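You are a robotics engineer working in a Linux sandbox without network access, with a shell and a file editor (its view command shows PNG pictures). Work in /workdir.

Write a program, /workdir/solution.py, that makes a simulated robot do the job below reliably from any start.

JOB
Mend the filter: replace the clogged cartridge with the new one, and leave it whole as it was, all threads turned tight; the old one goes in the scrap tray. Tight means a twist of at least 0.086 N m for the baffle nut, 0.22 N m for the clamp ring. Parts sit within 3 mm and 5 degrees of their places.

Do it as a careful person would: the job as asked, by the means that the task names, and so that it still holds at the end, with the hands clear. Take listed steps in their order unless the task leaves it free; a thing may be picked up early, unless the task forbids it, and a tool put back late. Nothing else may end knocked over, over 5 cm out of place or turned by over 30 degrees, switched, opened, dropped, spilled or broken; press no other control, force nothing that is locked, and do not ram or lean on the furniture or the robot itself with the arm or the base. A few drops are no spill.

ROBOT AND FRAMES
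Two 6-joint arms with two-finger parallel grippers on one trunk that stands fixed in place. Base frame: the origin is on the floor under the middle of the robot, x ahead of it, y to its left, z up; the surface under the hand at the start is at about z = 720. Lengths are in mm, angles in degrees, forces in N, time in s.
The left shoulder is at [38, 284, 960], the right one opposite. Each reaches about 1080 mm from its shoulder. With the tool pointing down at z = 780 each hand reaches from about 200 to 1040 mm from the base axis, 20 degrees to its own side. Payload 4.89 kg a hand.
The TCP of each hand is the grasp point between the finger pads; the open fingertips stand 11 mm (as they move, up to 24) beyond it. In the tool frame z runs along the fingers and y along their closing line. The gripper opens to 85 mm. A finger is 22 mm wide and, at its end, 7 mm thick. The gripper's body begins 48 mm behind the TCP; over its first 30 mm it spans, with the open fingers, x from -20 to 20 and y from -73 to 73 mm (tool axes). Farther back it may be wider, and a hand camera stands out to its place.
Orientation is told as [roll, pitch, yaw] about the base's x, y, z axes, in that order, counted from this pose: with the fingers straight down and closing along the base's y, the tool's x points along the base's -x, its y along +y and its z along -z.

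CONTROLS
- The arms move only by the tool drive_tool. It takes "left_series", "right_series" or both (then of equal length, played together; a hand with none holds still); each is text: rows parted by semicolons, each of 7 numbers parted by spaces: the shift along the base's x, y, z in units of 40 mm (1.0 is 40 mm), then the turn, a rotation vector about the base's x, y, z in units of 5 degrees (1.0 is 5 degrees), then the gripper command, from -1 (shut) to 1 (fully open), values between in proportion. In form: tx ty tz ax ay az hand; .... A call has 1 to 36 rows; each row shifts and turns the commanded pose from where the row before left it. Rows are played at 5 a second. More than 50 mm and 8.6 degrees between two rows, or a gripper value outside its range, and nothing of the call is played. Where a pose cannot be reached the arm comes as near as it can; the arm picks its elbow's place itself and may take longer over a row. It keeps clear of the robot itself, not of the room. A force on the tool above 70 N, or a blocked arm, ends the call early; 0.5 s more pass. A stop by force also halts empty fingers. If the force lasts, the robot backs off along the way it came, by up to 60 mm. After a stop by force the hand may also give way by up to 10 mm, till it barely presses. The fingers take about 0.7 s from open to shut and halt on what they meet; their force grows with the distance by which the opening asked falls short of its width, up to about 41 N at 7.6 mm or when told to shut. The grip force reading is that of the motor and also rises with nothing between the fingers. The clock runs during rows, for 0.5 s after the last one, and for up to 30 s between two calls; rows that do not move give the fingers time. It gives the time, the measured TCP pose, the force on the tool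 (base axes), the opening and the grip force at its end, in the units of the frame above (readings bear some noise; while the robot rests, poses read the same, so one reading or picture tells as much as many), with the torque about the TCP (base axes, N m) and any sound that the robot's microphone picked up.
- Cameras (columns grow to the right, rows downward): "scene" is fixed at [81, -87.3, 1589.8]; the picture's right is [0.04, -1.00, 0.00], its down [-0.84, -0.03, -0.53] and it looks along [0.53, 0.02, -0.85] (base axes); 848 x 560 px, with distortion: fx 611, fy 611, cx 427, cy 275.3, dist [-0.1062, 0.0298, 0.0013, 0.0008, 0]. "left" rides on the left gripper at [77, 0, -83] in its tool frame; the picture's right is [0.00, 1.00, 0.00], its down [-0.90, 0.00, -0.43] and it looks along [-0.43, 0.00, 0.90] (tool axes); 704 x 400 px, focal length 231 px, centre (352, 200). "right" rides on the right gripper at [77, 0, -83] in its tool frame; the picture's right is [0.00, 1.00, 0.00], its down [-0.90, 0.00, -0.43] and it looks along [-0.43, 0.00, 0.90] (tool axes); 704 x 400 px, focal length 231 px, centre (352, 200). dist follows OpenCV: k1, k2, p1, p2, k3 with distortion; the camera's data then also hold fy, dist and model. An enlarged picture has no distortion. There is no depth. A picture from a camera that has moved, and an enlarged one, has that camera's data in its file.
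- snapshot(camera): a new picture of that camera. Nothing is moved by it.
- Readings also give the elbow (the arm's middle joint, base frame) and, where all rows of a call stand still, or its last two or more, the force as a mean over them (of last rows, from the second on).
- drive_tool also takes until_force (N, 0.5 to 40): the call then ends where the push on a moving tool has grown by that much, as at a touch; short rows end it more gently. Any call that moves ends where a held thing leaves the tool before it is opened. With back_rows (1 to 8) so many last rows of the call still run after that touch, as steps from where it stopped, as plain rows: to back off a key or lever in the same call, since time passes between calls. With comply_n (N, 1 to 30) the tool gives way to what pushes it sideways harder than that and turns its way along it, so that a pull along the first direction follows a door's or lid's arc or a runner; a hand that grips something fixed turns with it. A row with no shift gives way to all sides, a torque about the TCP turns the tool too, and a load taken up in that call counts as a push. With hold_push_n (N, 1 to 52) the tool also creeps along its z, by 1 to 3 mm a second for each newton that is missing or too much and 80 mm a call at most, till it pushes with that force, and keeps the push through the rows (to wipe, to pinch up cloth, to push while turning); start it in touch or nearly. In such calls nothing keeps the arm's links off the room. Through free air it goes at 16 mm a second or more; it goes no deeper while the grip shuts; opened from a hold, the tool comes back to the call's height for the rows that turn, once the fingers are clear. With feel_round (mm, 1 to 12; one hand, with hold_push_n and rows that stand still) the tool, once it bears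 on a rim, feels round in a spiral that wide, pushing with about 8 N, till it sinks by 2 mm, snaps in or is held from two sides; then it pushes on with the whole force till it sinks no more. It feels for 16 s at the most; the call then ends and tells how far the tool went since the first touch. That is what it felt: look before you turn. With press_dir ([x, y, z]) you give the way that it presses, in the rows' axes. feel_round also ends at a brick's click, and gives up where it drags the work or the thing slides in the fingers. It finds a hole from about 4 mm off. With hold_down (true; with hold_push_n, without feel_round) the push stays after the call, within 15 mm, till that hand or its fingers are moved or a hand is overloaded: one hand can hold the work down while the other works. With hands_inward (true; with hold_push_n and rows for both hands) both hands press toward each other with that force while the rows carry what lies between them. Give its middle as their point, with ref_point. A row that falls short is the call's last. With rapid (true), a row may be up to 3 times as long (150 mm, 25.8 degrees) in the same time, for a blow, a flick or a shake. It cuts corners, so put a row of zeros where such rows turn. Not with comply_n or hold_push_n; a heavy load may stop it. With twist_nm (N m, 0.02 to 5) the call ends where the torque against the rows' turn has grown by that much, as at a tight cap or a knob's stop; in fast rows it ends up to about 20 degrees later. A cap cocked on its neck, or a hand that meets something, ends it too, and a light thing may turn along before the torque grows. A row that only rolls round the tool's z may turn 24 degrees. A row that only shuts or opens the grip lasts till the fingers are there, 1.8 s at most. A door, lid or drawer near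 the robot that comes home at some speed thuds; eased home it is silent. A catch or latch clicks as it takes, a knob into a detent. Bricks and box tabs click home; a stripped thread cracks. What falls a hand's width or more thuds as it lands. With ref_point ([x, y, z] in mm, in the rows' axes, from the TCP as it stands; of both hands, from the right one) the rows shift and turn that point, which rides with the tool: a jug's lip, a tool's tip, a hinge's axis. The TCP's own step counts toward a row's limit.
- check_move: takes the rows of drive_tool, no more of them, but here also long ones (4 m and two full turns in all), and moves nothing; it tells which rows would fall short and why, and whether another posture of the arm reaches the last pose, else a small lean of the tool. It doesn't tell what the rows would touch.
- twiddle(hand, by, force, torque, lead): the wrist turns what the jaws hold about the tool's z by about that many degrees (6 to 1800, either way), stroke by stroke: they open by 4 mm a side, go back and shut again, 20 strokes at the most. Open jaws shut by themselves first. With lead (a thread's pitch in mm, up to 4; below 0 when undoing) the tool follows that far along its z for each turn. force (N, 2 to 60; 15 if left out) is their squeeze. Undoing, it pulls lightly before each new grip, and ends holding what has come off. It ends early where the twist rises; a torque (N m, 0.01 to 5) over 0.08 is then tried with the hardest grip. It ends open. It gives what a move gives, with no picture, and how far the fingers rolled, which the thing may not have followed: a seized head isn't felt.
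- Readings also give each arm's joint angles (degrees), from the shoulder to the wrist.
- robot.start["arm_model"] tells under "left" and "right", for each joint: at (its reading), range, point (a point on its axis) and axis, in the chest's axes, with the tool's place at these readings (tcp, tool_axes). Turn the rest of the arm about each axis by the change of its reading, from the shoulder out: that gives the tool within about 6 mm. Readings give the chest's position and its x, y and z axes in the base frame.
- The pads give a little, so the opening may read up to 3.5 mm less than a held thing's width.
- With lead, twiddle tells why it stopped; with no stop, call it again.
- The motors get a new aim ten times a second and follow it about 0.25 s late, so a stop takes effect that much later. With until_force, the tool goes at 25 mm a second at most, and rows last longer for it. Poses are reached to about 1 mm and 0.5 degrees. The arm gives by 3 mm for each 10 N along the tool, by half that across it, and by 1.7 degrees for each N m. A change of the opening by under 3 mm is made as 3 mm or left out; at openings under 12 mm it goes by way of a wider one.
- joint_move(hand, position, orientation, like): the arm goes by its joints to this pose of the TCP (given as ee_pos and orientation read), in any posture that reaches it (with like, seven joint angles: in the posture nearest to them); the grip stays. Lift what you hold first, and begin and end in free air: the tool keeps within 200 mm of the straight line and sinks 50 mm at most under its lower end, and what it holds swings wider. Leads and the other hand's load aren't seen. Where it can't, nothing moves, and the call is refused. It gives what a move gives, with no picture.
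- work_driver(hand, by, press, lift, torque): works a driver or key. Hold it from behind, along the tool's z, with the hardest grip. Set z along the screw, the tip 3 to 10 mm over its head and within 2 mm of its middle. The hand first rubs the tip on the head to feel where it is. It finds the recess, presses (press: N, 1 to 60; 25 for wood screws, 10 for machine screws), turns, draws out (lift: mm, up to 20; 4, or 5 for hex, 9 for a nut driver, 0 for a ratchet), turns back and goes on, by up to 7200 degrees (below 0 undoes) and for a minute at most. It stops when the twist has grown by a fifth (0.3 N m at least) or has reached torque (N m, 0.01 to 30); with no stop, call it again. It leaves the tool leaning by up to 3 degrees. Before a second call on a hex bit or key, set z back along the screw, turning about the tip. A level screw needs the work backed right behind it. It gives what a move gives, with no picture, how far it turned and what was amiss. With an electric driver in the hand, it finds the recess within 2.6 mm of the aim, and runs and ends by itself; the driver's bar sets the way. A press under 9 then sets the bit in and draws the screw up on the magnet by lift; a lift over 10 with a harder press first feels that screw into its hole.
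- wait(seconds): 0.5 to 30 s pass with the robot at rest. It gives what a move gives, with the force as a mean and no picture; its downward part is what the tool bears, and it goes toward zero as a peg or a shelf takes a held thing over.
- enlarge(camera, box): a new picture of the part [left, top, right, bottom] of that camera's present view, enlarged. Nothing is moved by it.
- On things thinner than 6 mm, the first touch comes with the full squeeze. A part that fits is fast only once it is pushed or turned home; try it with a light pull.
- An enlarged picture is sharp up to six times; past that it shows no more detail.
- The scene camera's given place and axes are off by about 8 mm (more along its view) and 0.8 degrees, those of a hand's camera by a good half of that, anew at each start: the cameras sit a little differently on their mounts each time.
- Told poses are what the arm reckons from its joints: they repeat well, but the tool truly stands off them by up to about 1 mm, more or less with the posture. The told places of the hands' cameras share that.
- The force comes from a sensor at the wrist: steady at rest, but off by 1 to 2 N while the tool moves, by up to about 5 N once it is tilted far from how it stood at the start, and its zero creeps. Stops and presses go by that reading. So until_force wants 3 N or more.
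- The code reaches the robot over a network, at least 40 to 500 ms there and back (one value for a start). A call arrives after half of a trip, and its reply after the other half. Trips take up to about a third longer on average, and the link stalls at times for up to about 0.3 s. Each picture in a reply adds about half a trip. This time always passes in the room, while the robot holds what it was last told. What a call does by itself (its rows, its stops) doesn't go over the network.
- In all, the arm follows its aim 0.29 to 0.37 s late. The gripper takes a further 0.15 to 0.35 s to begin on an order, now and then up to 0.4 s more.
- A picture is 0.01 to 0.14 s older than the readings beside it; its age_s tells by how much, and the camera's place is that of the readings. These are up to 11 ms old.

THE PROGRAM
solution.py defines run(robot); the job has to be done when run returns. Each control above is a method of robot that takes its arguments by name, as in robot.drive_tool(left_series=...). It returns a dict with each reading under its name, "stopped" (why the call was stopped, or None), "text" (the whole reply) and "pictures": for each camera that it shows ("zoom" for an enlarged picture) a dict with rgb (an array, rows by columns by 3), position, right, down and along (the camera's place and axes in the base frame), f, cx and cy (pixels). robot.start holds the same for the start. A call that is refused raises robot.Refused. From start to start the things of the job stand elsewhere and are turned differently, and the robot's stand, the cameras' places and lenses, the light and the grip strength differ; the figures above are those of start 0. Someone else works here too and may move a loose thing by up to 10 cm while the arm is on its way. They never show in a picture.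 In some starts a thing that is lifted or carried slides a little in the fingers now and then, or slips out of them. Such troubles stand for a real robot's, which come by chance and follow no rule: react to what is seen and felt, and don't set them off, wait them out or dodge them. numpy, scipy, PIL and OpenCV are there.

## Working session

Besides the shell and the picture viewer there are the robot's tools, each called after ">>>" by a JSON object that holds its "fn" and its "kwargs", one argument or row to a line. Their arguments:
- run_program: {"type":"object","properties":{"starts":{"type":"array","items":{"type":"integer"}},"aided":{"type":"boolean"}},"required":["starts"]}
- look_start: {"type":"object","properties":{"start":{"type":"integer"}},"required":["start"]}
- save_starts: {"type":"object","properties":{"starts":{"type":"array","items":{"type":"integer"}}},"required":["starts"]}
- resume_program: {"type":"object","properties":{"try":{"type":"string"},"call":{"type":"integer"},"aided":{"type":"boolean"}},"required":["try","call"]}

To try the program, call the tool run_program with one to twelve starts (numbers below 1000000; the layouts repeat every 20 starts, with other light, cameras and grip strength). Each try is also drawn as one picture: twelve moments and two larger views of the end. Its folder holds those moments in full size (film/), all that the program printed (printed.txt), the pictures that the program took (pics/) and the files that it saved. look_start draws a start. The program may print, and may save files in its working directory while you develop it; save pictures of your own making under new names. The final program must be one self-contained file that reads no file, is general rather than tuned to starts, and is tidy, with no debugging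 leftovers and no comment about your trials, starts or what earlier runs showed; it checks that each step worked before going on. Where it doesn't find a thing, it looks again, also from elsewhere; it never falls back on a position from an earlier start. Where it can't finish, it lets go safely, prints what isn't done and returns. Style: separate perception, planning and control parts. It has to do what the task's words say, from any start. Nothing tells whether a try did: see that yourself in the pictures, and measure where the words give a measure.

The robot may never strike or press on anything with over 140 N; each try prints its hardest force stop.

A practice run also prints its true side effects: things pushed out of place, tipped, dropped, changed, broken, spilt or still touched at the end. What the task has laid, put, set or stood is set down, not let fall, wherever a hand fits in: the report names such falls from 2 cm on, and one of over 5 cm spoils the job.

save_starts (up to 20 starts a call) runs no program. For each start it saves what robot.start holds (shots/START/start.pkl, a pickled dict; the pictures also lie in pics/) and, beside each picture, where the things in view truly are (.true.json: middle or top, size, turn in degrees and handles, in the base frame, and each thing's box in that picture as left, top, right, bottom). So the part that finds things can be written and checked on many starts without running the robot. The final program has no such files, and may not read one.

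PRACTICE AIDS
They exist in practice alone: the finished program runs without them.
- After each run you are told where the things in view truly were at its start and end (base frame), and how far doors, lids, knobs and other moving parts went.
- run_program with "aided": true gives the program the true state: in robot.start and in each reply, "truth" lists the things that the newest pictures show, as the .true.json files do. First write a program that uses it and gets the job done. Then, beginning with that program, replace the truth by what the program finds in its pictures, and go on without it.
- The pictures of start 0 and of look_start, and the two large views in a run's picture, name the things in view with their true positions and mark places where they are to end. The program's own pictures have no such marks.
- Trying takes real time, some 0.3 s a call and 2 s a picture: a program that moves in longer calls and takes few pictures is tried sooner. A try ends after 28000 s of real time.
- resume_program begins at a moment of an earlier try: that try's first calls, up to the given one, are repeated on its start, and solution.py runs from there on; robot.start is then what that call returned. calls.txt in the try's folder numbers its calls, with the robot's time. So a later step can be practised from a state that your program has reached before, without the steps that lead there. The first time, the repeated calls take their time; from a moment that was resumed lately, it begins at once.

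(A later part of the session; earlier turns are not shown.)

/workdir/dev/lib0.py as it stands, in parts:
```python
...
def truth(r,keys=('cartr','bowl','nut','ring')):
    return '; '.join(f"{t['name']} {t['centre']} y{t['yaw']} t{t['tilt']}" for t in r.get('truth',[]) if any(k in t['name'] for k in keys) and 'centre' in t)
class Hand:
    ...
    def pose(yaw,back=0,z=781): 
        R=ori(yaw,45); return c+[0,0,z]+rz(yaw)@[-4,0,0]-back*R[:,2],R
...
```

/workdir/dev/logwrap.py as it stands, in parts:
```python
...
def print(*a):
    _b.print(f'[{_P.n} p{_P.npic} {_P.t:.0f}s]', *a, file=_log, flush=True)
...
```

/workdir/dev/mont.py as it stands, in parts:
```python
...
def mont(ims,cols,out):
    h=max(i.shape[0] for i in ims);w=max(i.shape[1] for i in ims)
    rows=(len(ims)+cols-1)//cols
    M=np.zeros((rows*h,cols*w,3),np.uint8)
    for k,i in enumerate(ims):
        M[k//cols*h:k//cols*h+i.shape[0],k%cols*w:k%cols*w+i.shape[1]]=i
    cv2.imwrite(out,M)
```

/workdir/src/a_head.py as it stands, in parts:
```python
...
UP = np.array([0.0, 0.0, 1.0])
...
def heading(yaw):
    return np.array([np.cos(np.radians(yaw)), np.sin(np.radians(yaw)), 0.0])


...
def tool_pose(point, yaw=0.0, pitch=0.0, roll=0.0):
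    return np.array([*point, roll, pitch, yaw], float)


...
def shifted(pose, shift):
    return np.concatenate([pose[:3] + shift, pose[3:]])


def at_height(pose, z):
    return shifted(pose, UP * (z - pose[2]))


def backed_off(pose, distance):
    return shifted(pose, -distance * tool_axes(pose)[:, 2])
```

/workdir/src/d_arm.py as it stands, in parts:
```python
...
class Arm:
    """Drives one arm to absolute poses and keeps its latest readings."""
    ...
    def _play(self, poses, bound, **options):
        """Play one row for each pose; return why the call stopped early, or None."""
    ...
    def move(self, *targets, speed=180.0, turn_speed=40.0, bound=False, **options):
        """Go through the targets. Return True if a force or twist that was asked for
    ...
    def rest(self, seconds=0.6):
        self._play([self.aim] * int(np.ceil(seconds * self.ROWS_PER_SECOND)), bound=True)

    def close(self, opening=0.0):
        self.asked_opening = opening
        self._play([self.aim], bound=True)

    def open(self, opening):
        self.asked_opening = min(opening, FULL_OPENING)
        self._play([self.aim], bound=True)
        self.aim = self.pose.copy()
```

View /workdir/dev/m.png

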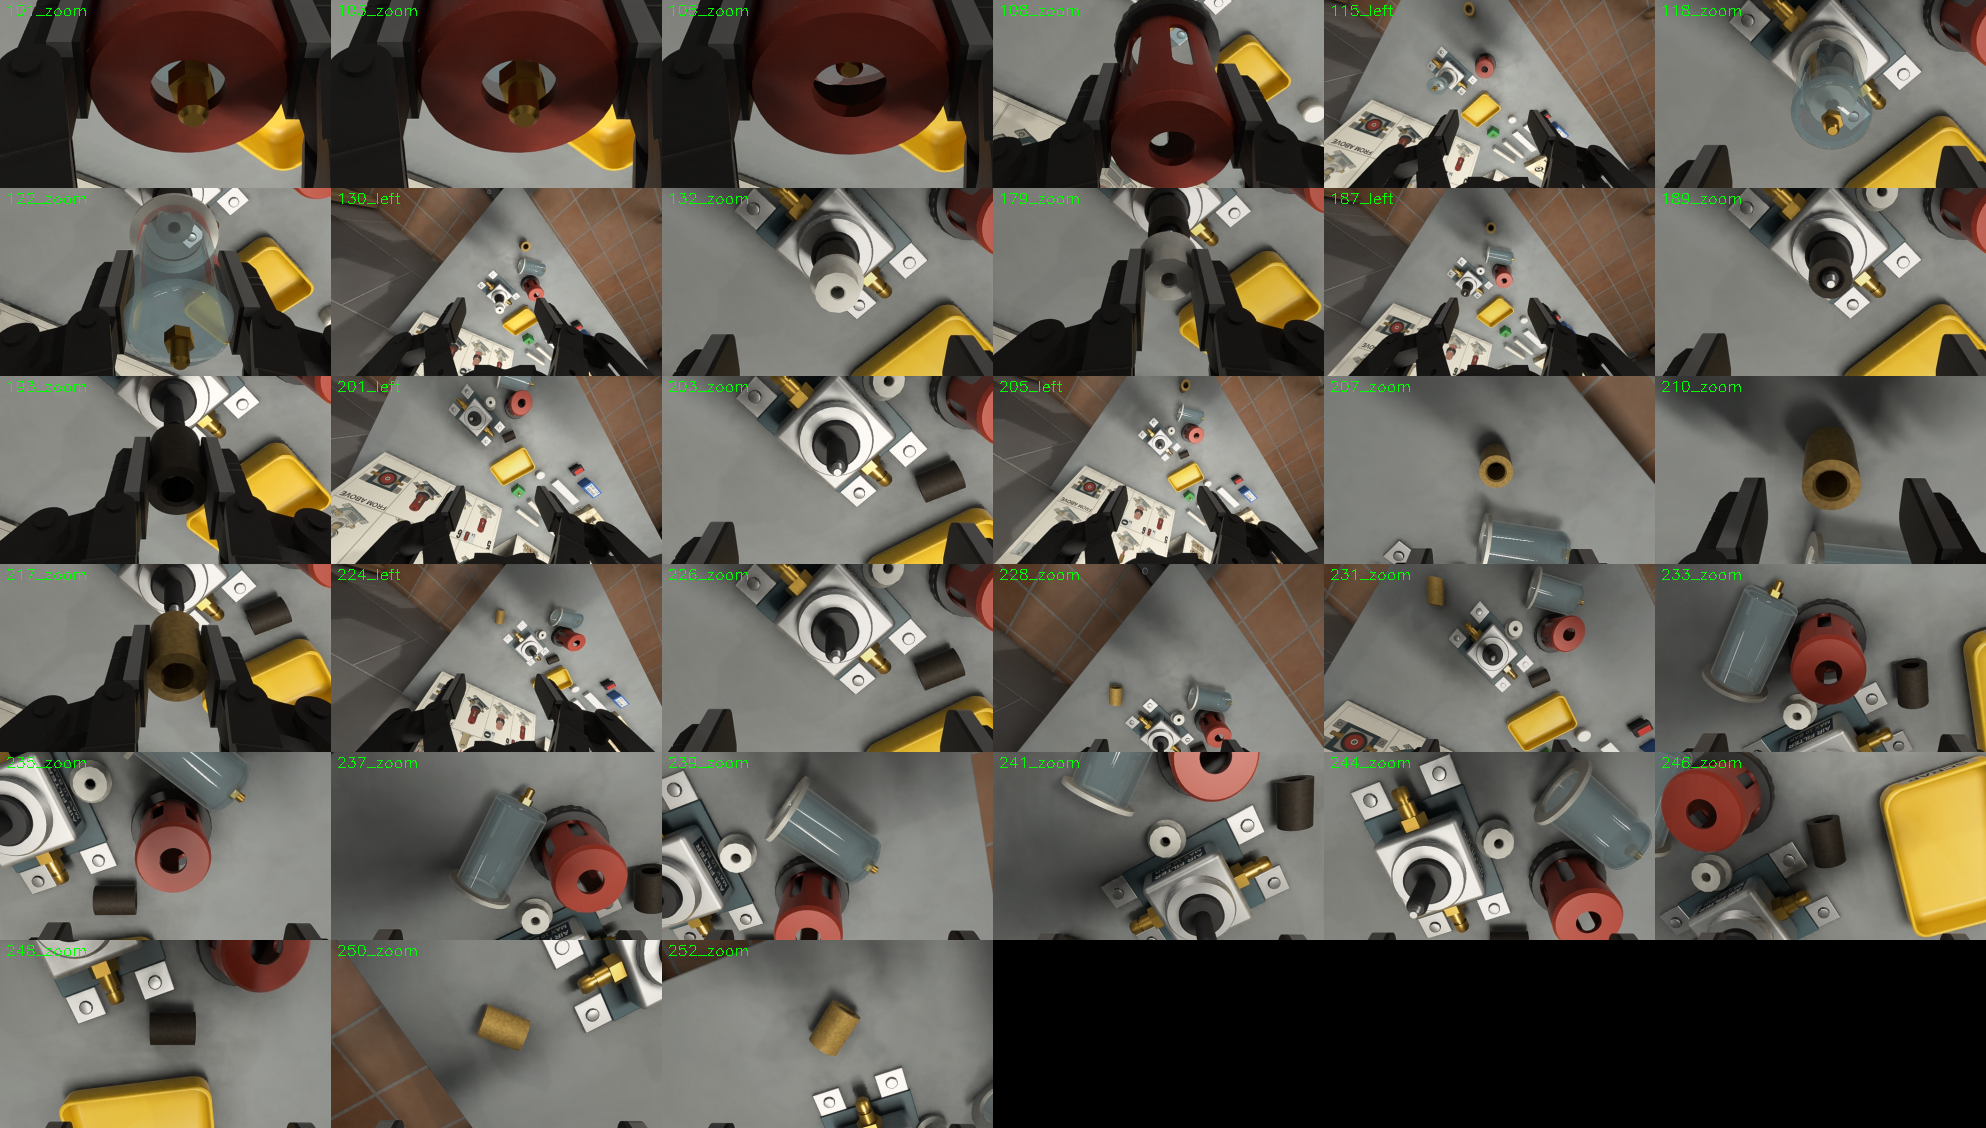

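```bash
cd /workdir && cat > dev/data.py <<'E'
import json,glob,os,cv2,numpy as np
def load(run):
    run=glob.glob(f'/workdir/runs/{run}')[0]
    fs=sorted((f for f in glob.glob(run+'/pics/*.png') if not os.path.basename(f).startswith('000')),key=lambda f:int(os.path.basename(f).split('_')[0]))
    L=[json.loads(l) for l in open(run+'/truth.jsonl')]
    out=[];tr={}
    for f,l in zip(fs,L):
        tr={**tr,**l['truth']};l['truth']=tr;l['file']=f;out.append(l)
    return out
def pic(f):
    if isinstance(f,dict): f=f['file']
    d=json.load(open(f[:-4]+'.json'));d['rgb']=cv2.imread(f)[:,:,::-1].copy();return d
def poses(run):
    run=glob.glob(f'/workdir/runs/{run}')[0];P={};last=None
    import re
    for l in open(run+'/trace.txt'):
        m=re.search(r'\[\[([^\]]*)\], \[([^\]]*)\]',l)
        if m and l.split()[2] not in('enlarge','snapshot'): last=np.array(eval(m.group(1)+','+m.group(2)))
        P[int(l.split()[0])]=last
    return P
E
python3 - <<'E'
import sys;sys.path.insert(0,'/workdir/dev')
from data import *;from mont import *
ims=[]
for s in (22,24,26,29,31,33,36,39):
    L=load(f'017_start{s}')
    sel=[l for l in L if l['tag']=='over'][:2]+[l for l in L if l['tag']=='cal'][2:3]+[l for l in L if l['tag']=='nipple'][:1]+[l for l in L if l['tag']=='new'][:1]+[l for l in L if l['tag']=='close baffle nut'][:1]
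    r=[cv2.resize(cv2.imread(l['file']),None,fx=.47,fy=.47,interpolation=cv2.INTER_AREA) for l in sel]
    r+=[r[0]*0]*(6-len(r));ims+=r
mont(ims,6,'/workdir/dev/m.png')
E
```

```text
(no output)
```

View /workdir/dev/m.png

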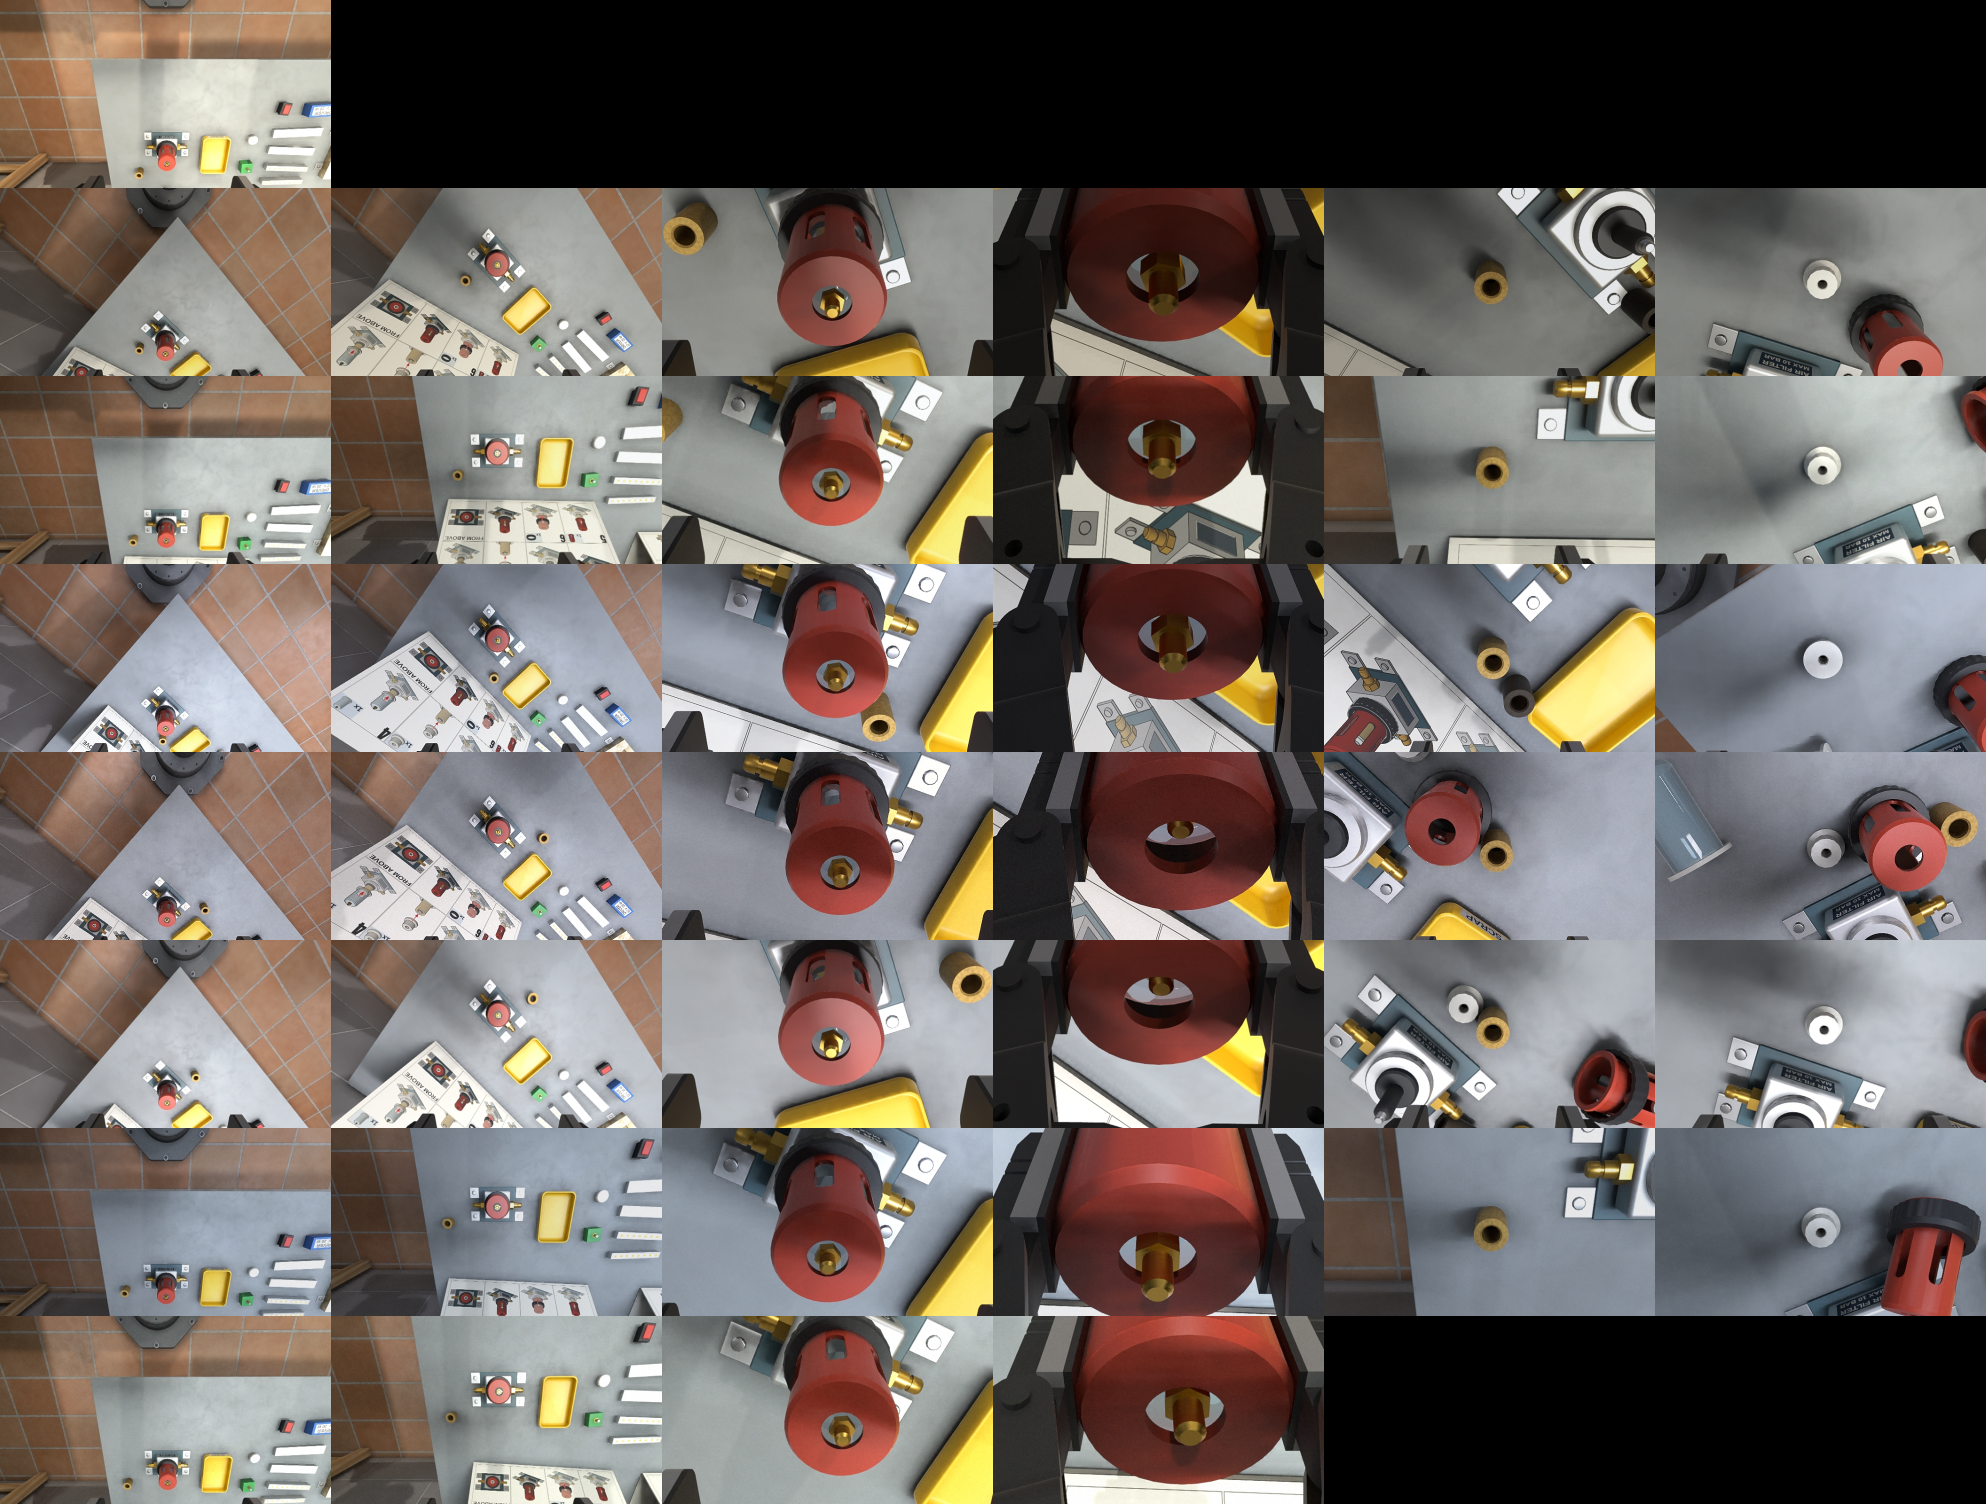

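```bash
cd /workdir && sed -n '107,128p' runs/017_start20/trace.txt | sed 's/new \[.*baffle/baffle/; s/| clamp.*//' | cut -c1-330; sed -n '23,36p' runs/017_start20/trace.txt | sed 's/new \[.*clamp/clamp/; s/| clogged.*//' | cut -c1-330; cat dev/lib0.py dev/e_full.py
```

```text
107 202.8 drive_tool {'left_series': 22} [[583.3, -88.7, 859.4], [-0.1, -0.1, -174.9], [-0.4, -0.5, -0.1], [0.07, -0.04, 0.0], 34.4, 0.0] [] baffle [583, -89, 812] y-135 t0 
108 203.8 drive_tool {'left_series': 1} [[583.3, -88.7, 832.4], [0.1, 0.2, -175.2], [-0.1, -0.2, 0.0], [0.03, -0.02, 0.0], 34.4, 0.0] [] baffle [583, -89, 812] y-135 t0 
109 205.4 drive_tool {'left_series': 1} [[583.4, -88.5, 832.6], [0.0, 0.2, -175.2], [-1.4, 2.3, 2.0], [0.01, -0.04, -0.02], 21.6, 21.9] [] baffle [583, -89, 812] y-135 t0 
110 209.6 drive_tool {'left_series': 17, 'rapid': True} [[583.5, -88.4, 833.4], [0.1, 0.0, 125.1], [1.2, -1.2, -5.6], [0.04, 0.0, -0.01], 21.6, 22.5] [] baffle [583, -89, 813] y166 t0 
111 211.4 drive_tool {'left_series': 1} [[583.6, -88.4, 833.4], [0.2, 0.0, 125.1], [0.2, 0.3, 0.1], [-0.02, 0.03, 0.0], 33.6, 0.0] [] baffle [583, -89, 813] y166 t0 
112 215.0 drive_tool {'left_series': 14, 'rapid': True} [[583.6, -88.3, 835.2], [-0.1, -0.2, -175.2], [0.3, -0.3, -0.2], [0.05, 0.02, 0.0], 33.6, 0.1] [] baffle [583, -89, 813] y166 t0 
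113 216.6 drive_tool {'left_series': 1} [[583.6, -88.3, 835.2], [-0.1, -0.1, -175.2], [0.6, -0.7, -0.5], [0.06, -0.03, -0.01], 21.6, 22.8] [] baffle [583, -89, 813] y166 t0 
114 220.7 drive_tool {'left_series': 17, 'rapid': True} [[583.6, -88.5, 836.1], [0.0, 0.0, 125.2], [1.0, 0.4, -1.5], [-0.06, -0.02, 0.0], 21.6, 23.6] [] baffle [583, -89, 814] y107 t0 
115 222.1 drive_tool {'left_series': 1} [[583.5, -88.5, 837.2], [0.0, 0.0, 125.1], [-0.2, 0.0, -0.5], [-0.01, -0.03, -0.01], 33.6, 0.1] [] baffle [583, -89, 814] y107 t0 
116 225.7 drive_tool {'left_series': 14, 'rapid': True} [[583.5, -88.7, 832.4], [0.1, 0.1, -175.2], [-0.1, -0.2, -0.2], [0.02, -0.01, 0.0], 33.6, 0.1] [] baffle [583, -89, 814] y107 t0 
117 227.3 drive_tool {'left_series': 1} [[583.6, -88.7, 833.8], [0.0, 0.2, -175.2], [-0.8, 1.5, 3.5], [0.12, 0.01, 0.0], 21.2, 22.9] [] baffle [583, -89, 814] y109 t0 
118 231.5 drive_tool {'left_series': 17, 'rapid': True} [[583.3, -88.4, 834.7], [0.0, 0.2, 125.0], [0.5, -1.3, -4.9], [0.13, -0.04, -0.01], 21.2, 23.1] [] baffle [583, -89, 814] y49 t0 
119 233.3 drive_tool {'left_series': 1} [[583.4, -88.4, 834.7], [0.0, 0.2, 124.9], [0.3, -0.6, -0.5], [0.11, 0.05, -0.03], 33.6, 0.2] [] baffle [583, -89, 814] y49 t0 
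120 236.9 drive_tool {'left_series': 14, 'rapid': True} [[583.5, -88.2, 837.2], [0.0, -0.1, -174.9], [-0.5, 0.0, -0.1], [0.0, -0.08, 0.0], 33.6, 0.0] [] baffle [583, -89, 814] y49 t0 
121 238.2 drive_tool {'left_series': 1} [[583.5, -88.4, 837.1], [0.1, -0.1, -174.9], [-0.5, -0.4, -0.1], [0.05, -0.04, -0.02], 21.2, 23.3] [] baffle [583, -89, 814] y49 t0 
122 242.2 drive_tool {'left_series': 16, 'rapid': True} [[583.4, -88.6, 838.0], [-0.2, 0.1, 125.4], [1.9, 2.9, -1.3], [0.13, 0.0, -0.01], 21.2, 22.9] [] baffle [583, -89, 815] y-10 t0 
123 243.6 drive_tool {'left_series': 1} [[583.2, -90.8, 839.0], [-0.3, 0.1, 124.9], [0.0, 0.2, -0.4], [-0.03, 0.0, 0.0], 33.6, 0.1] [] baffle [583, -89, 815] y-10 t0 
124 247.3 drive_tool {'left_series': 14, 'rapid': True} [[583.0, -89.0, 833.7], [0.2, -0.1, -175.1], [0.4, -0.4, 0.4], [0.07, 0.07, -0.01], 33.6, 0.0] [] baffle [583, -89, 815] y-10 t0 
125 248.7 drive_tool {'left_series': 1} [[583.2, -88.7, 835.5], [0.1, -0.1, -175.0], [-0.8, 1.1, 3.9], [0.14, 0.0, 0.02], 21.2, 22.4] [] baffle [583, -89, 815] y-10 t0 
126 252.8 drive_tool {'left_series': 17, 'rapid': True} [[583.4, -87.9, 836.4], [0.0, -0.2, 125.6], [-0.2, 2.5, -9.3], [0.05, -0.04, -0.01], 21.2, 23.0] [] baffle [583, -89, 816] y-70 t0 
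127 254.8 drive_tool {'left_series': 1} [[583.4, -87.9, 836.4], [0.1, -0.2, 125.5], [-0.4, 0.1, -0.3], [0.0, -0.06, -0.01], 33.6, 0.0] [] baffle [583, -89, 816] y-69 t0 
128 258.4 drive_tool {'left_series': 14, 'rapid': True} [[583.6, -90.0, 840.5], [-0.1, 0.2, -175.1], [-0.2, -0.9, 0.7], [0.14, -0.03, -0.01], 33.6, 0.1] [] baffle [583, -89, 816] y-69 t0 
23 35.5 drive_tool {'left_series': 7} [[580.8, -86.0, 781.4], [-0.3, -45.0, -59.9], [-2.6, 0.3, -0.6], [-0.11, -0.3, 0.19], 72.4, 0.0] [] clamp [583, -89, 766] y-135 t0 
24 37.5 drive_tool {'left_series': 1} [[581.5, -85.0, 781.8], [0.0, -45.1, -59.9], [0.8, 0.2, -1.3], [-0.22, -0.24, 0.22], 58.0, 22.7] [] clamp [583, -89, 766] y-135 t0 
25 41.5 drive_tool {'left_series': 16} [[581.5, -91.7, 781.5], [0.1, -45.1, 59.8], [1.3, -1.1, -7.5], [-0.11, -0.26, -0.11], 57.6, 22.3] [] clamp [583, -89, 766] y-17 t0 
26 41.5 enlarge {'camera': 'left', 'box': [234, 181, 469, 314]}  ['3.00 times; it has an f, cx and cy of its own'] clamp [583, -89, 766] y-17 t0 
27 43.5 drive_tool {'left_series': 1} [[581.5, -91.8, 781.6], [0.1, -45.1, 59.8], [-1.4, -0.5, 0.2], [0.06, -0.12, -0.09], 72.0, 0.1] [] clamp [583, -89, 766] y-17 t0 
28 46.0 drive_tool {'left_series': 8, 'rapid': True} [[580.4, -86.2, 785.2], [0.2, -45.0, -59.9], [-2.8, -0.8, -1.0], [-0.04, -0.35, 0.25], 72.0, 0.0] [] clamp [583, -89, 766] y-17 t0 
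29 48.2 drive_tool {'left_series': 1} [[581.6, -85.2, 785.6], [0.3, -45.1, -59.9], [1.6, 1.3, 0.6], [-0.19, -0.28, 0.25], 58.4, 22.6] [] clamp [583, -89, 766] y-18 t0 
30 52.2 drive_tool {'left_series': 16} [[581.5, -91.4, 782.9], [-0.1, -45.0, 60.0], [-1.1, 3.1, 0.5], [-0.04, -0.29, -0.14], 58.0, 22.6] [] clamp [583, -89, 767] y98 t0 
31 53.6 drive_tool {'left_series': 1} [[581.0, -92.6, 784.2], [-0.1, -45.0, 60.0], [-1.7, -0.8, 0.5], [0.08, -0.14, -0.11], 72.4, 0.0] [] clamp [583, -89, 767] y99 t0 
32 56.0 drive_tool {'left_series': 8, 'rapid': True} [[580.9, -85.6, 782.1], [0.5, -44.9, -60.2], [-2.7, -0.4, -1.0], [-0.06, -0.32, 0.21], 72.4, 0.0] [] clamp [583, -89, 767] y99 t0 
33 58.2 drive_tool {'left_series': 1} [[581.6, -85.0, 782.8], [0.5, -44.9, -60.1], [-0.3, 0.7, -0.8], [0.0, -0.62, 0.23], 58.4, 23.0] [] clamp [583, -89, 767] y98 t0 
34 62.4 drive_tool {'left_series': 17} [[581.6, -91.5, 782.6], [-0.6, -45.1, 60.0], [1.8, -0.5, -6.9], [-0.01, -0.17, -0.17], 58.4, 22.1] [] clamp [583, -89, 767] y-142 t0 
35 64.2 drive_tool {'left_series': 1} [[581.7, -91.5, 782.6], [-0.5, -45.0, 60.0], [-1.6, -0.4, 0.5], [0.01, -0.11, -0.11], 72.8, 0.0] [] clamp [583, -89, 767] y-142 t0 
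36 66.6 drive_tool {'left_series': 8, 'rapid': True} [[580.5, -86.2, 785.7], [0.7, -45.0, -60.0], [-2.6, -0.8, -0.6], [-0.02, -0.32, 0.25], 72.4, 0.1] [] clamp [583, -89, 767] y-142 t0 
import numpy as np, cv2, time, pickle
from scipy.spatial.transform import Rotation as Rot
np.set_printoptions(suppress=True,precision=2,linewidth=200)
R0=np.diag([-1.,1.,-1.])
def rz(a): return Rot.from_euler('z',a,degrees=True).as_matrix()
def ry(a): return Rot.from_euler('y',a,degrees=True).as_matrix()
def ori(yaw=0,tilt=0): return rz(yaw)@ry(-tilt)@R0
def gv(w): return float(np.clip(w/85*2-1,-1,1))
def truth(r,keys=('cartr','bowl','nut','ring')):
    return '; '.join(f"{t['name']} {t['centre']} y{t['yaw']} t{t['tilt']}" for t in r.get('truth',[]) if any(k in t['name'] for k in keys) and 'centre' in t)
class Hand:
    def __init__(s,robot,side,g=None):
        s.r=robot;s.side=side;s.take(robot.start);s.g=gv(s.open) if g is None else g
    def take(s,r):
        s.last=r;k=s.side
        if 'passed its limit' in r['text'] or 'short by' in r['text'] or 'out of reach' in r['text']: raise RuntimeError(r['text'][-300:])
        s.p=np.array(r[k+'_ee_pos'],float);s.R=Rot.from_euler('xyz',r[k+'_orientation'],degrees=True).as_matrix()@R0
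        s.F=np.array(r[k+'_force'],float);s.T=np.array(r[k+'_wrist_torque'],float);s.open=r[k+'_opening'];s.gf=r[k+'_grasp_force'];s.q=r[k+'_joint angles']
        return r
    def show(s,tag=''):
        r=s.last
        extra=[l.split('; the commanded')[0] for l in r['text'].split('\n') if not l.startswith(('left_','right_','chest','time_s','left joints','right joints'))]
        print(f"{tag} t{r['time_s']} p{s.p} o{r[s.side+'_orientation']} F{s.F} T{s.T} w{s.open} g{s.gf} {extra if extra else ''}")
    def rows(s,rows,**kw):
        txt='; '.join(' '.join(f'{v:.5f}' for v in (*(np.array(d)/40),*(np.array(a)/5),g)) for d,a,g in rows)
        return s.take(s.r.drive_tool(**{s.side+'_series':txt},**kw))
    def rel(s,d=(0,0,0),a=(0,0,0),w=None,step=30,astep=8,still=0,**kw):
        if w is not None: s.g=gv(w)
        d=np.array(d,float);a=np.array(a,float)
        n=int(max(1,np.ceil(np.linalg.norm(d)/step),np.ceil(np.linalg.norm(a)/astep)))
        rows=[(d/n,a/n,s.g)]*n+[((0,0,0),(0,0,0),s.g)]*still
        for i in range(0,len(rows),36):
            r=s.rows(rows[i:i+36],**kw)
            if r['stopped']: break
        return r
    def go(s,p=None,R=None,**kw):
        d=np.zeros(3) if p is None else np.array(p)-s.p
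        a=np.zeros(3) if R is None else Rot.from_matrix(R@s.R.T).as_rotvec(degrees=True)
        return s.rel(d,a,**kw)
    def grip(s,w,n=3,**kw):
        s.g=gv(w);return s.rows([((0,0,0),(0,0,0),s.g)]*n,**kw)
def proj(c,P):
    d=np.array(P)-c['position'];z=d@c['along']
    return np.array([c['cx']+c['f']*(d@c['right'])/z,c['cy']+c['f']*(d@c['down'])/z])
def handcam(h):
    return dict(position=h.p+h.R@[77,0,-83],right=h.R@[0,1,0],down=h.R@[-.9026,0,-.4305],along=h.R@[-.4305,0,.9026],f=230.7,cx=352,cy=200)
def zoom(robot,h,P,k=4):
    u,v=proj(handcam(h),P);w,hh=352/k,200/k
    u=np.clip(u,w,704-w);v=np.clip(v,hh,400-hh)
    return robot.enlarge(camera=h.side,box=[int(u-w),int(v-hh),int(u+w),int(v+hh)])

import builtins
_log=open('log.txt','w')
def print(*a):
    builtins.print(*a,file=_log,flush=True)
def setup(robot,g=None):
    global H,L,c,pose,arc,roll,T,yawof
    H=Hand(robot,'right',g);L=Hand(robot,'left')
    c=np.array([*[t for t in robot.start['truth'] if t['name']=='clogged cartridge'][0]['centre'][:2],0.])
    def pose(yaw,back=0,z=781): 
        R=ori(yaw,45); return c+[0,0,z]+rz(yaw)@[-4,0,0]-back*R[:,2],R
    def arc(y0,y1,lead=0,st=8,**kw):
        n=int(np.ceil(abs(y1-y0)/st));ys=np.linspace(y0,y1,n+1)
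        return H.rows([(pose(b)[0]-pose(a)[0]+[0,0,lead*(b-a)/360],(0,0,b-a),H.g) for a,b in zip(ys,ys[1:])],**kw)
    def roll(a,dz=0,st=23,**kw):
        n=int(np.ceil(abs(a)/st));return H.rows([((0,0,dz/n),-H.R[:,2]*a/n,H.g)]*n,**kw)
    T=lambda *k:print('    ',truth(H.last,k))
    yawof=lambda n:[t['yaw'] for t in H.last['truth'] if n in t['name']][0]
def run(robot):
    H=Hand(robot,'right');L=Hand(robot,'left')
    c=np.array([625,0,0.])
    def pose(yaw,back=0,z=781): 
        R=ori(yaw,45); return c+[0,0,z]+rz(yaw)@[-4,0,0]-back*R[:,2],R
    def arc(y0,y1,lead=0,st=8,**kw):
        n=int(np.ceil(abs(y1-y0)/st));ys=np.linspace(y0,y1,n+1)
        return H.rows([(pose(b)[0]-pose(a)[0]+[0,0,lead*(b-a)/360],(0,0,b-a),H.g) for a,b in zip(ys,ys[1:])],**kw)
    def roll(a,dz=0,st=23,**kw):
        n=int(np.ceil(abs(a)/st));return H.rows([((0,0,dz/n),-H.R[:,2]*a/n,H.g)]*n,**kw)
    T=lambda *k:print('    ',truth(H.last,k))
    L.go([450,560,1150]);H.go(c+[-80,0,920]);H.go(*pose(-60,70,850));H.go(*pose(-60,50),w=72);H.go(*pose(-60,0),step=10)
    for k in range(10):
        H.grip(0,1);arc(-60,60,1.5);H.grip(72,1)
        if k==0: H.show('opened')
        if k<9: arc(60,-60,st=15,rapid=True);H.go(*pose(-60,0,781+.5*k))
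    H.show('ring off');T('ring');assert '770' in truth(H.last,['ring'])
    H.go(*pose(60,50));H.go(c+[-20,-30,890],ori(0));H.go(c+[0,0,880])
    def carry(name,z,lift,xy,dz):
        H.go(c+[0,0,z],ori(0));H.grip(0,1);H.show('grip')
        if name=='guard':
            H.rel([0,0,8],step=3);T('bowl');zoom(robot,H,H.p+[0,0,15],4);H.take(robot.wait(seconds=8));T('bowl');zoom(robot,H,H.p+[0,0,15],4)
        H.go(c+[0,0,z+lift],step=10,until_force=15);T('bowl','ring',name)
        H.go([*xy,H.p[2]]);H.go([*xy,z-dz+15]);H.rel([0,0,-20],step=2,until_force=3)
        H.grip(70,1)
        H.go([*xy,880]);H.go(c+[0,0,880])
    carry('guard',822,97,(500,60),47)
    carry('filter bowl',820,66,(500,-60),44)
    H.g=gv(34);roll(-140);H.go(c+[0,0,832],ori(-140))
    for k in range(10):
        H.grip(0,1);roll(300,.83);H.show('turned');T('nut')
        if k>4:
            z=H.p[2];H.rel([0,0,2.5],step=1);H.show('pull');T('nut')
            if H.p[2]>z+1.8:break
        H.grip(34,1);roll(-300)
    H.rel([0,0,20],step=2,until_force=8);H.show('lift');T('nut','clog');roll(-160)
    N=[t for t in robot.start['truth'] if t['name']=='new cartridge'][0]['centre'][:2]
    H.go([540,-130,865],ori(0));H.go([540,-130,765]);H.rel([0,0,-20],step=2,until_force=3);H.show('nut down');T('nut');H.grip(50);H.rel([0,0,50]);zoom(robot,H,[540,-130,730],3)
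    H.go([540,-130,860]);H.go(c+[0,0,860]);zoom(robot,H,c+[0,0,800],4);H.go(c+[0,0,805]);H.grip(0);H.show('old');H.rel([0,0,50],step=5,until_force=10);H.show('lift');T('clog')
    H.go([655,145,855]);H.go([655,145,770]);H.rel([0,0,-20],step=2,until_force=3);H.show('old down');T('clog');H.grip(40);H.rel([0,0,60]);zoom(robot,H,[655,145,740],2)
    H.go([655,145,860]);H.go(c+[0,0,860]);zoom(robot,H,c+[0,0,800],4)
    H.go([*N,860]);H.go([*N,754]);H.grip(0);H.show('new');H.go([*N,855]);H.go(c+[1.5,0,855]);H.show('over');T('new');zoom(robot,H,c+[0,0,835],3)
    H.rel([0,0,-55],step=3,until_force=8);H.show('in');T('new');H.rel([0,0,-4],step=1,until_force=8);H.show('push');T('new');H.grip(50);H.go(c+[0,0,860]);zoom(robot,H,c+[0,0,800],4)
    H.go([540,-130,860]);H.go([540,-130,749]);H.grip(0);H.show('nut');T('nut');H.go([540,-130,850]);roll(150);H.go(c+[1,0,850],ori(150));H.show('over');T('nut')
    H.rel([0,0,-20],step=2,until_force=4);H.show('on');T('nut')
    for k in range(10):
        r=roll(-290,-.9,twist_nm=.06,st=15);H.show('turn');T('nut')
        if r['stopped']: break
        H.grip(34);roll(290);H.grip(0);H.rel([0,0,-.5])
    for k in range(5):
        roll(-3);H.rel(still=3);H.show('more');T('nut')
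    H.grip(50);H.show('open');H.go(c+[0,0,860]);H.go(R=ori(0))
    H.go([500,-60,860],w=65);H.go([500,-60,776]);H.grip(0);H.go([500,-60,886]);H.go(c+[0,0,886]);H.rel([0,0,-70],step=4,until_force=5);H.show('bowl on');T('filter bowl')
    H.rel([0,0,.7]);
    for d in (1,-1):
        H.rel([5*d,0,0],step=1,until_force=3);H.show('side');T('filter bowl');H.go([625,0,H.p[2]])
    H.grip(65);T('filter bowl');H.go(c+[0,0,880])
    H.go([500,60,880]);H.go([500,60,775]);H.grip(0);H.go([500,60,920]);H.go(c+[0,0,920]);H.show('over');T('bowl','ring');H.rel([0,0,-104],step=4,until_force=6);H.show('guard on');T('bowl','ring')
    H.grip(75);H.go(c+[0,0,880]);T('bowl','ring')
    H.go(*pose(60,70,830));H.go(*pose(60,50,783));H.go(*pose(60,0,783),step=10);zoom(robot,H,c+[0,0,775],3)

    for k in range(12):
        H.grip(0,1);H.rel([0,0,-1.5 if k<2 else 0]);r=arc(60,-60,1.5,twist_nm=.3);H.show('ring');T('ring','bowl')
        if r['stopped']: break
        H.grip(72,1);arc(-60,60,st=15,rapid=True);H.go(*pose(60,0,782))
```

```bash
cd /workdir && python3 - <<'E'
s=open('src/d_arm.py').read()
s=s.replace("""        self._play([self.aim], bound=True)
        self.aim = self.pose.copy()
""","""        self._play([self.aim], bound=True)
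""")
open('src/d_arm.py','w').write(s)
E
cat > dev/e.py <<'E'
def run(robot):
    tr=robot.truth; c=np.array([*tr['bowl guard']['centre'][:2],720.])
    side='right'; sg=1
    A=Arm(robot,side);O=Arm(robot,'left')
    O.move(tool_pose([430,560*sg,1180]))
    def S(t): print(t,[(n[:6],tr[n]['centre'],tr[n]['yaw'],tr[n]['tilt']) for n in('clamp ring','bowl guard','filter bowl')],A.force)
    def rp(yaw,z=61): return tool_pose(c+[0,0,z]-4*heading(yaw),yaw,-45)
    def arc(a,b,z0,z1,st): 
        n=int(np.ceil(abs(a-b)/st));return [rp(y,z) for y,z in np.linspace([a,z0],[b,z1],n+1)[1:]]
    A.move(tool_pose(c+[0,0,220]));A.move(backed_off(rp(-60,120),60))
    A.asked_opening=72;A.move(backed_off(rp(-60),50));A.move(rp(-60),speed=40)
    z=61
    for k in range(14):
        A.close();z0=A.pose[2];A.move(*arc(-60,60,z,z+.5,8),rp(60,z+4),bound=True);rise=A.pose[2]-z0;print('ring',k,z0,round(rise,1),A.force,tr['clamp ring']['centre'])
        if rise>2.6: break
        z+=.5;A.open(72);A.move(*arc(60,-60,z,z,15),turn_speed=80,rapid=True)
    A.move(rp(60,z+95),speed=40,bound=True);S('ring up')
    A.move(rp(0,z+95));A.move(shifted(A.aim,[-130,0,0]));A.move(at_height(A.aim,755));A.move(at_height(A.aim,735),until_force=4);S('ring down');A.open(80);A.move(at_height(A.aim,900));A.move(tool_pose(c+[0,0,170]))
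    A.move(tool_pose(c+[0,0,102]),speed=60);A.close();S('grip');assert not A.move(shifted(A.aim,UP*12),until_force=12)
    for k in range(10):
        S('lift')
        if tr['filter bowl']['centre'][2]<807: break
        A.rest(2)
E
cat src/a_head.py src/d_arm.py dev/e.py dev/logwrap.py > solution.py
```

```text
(no output)
```

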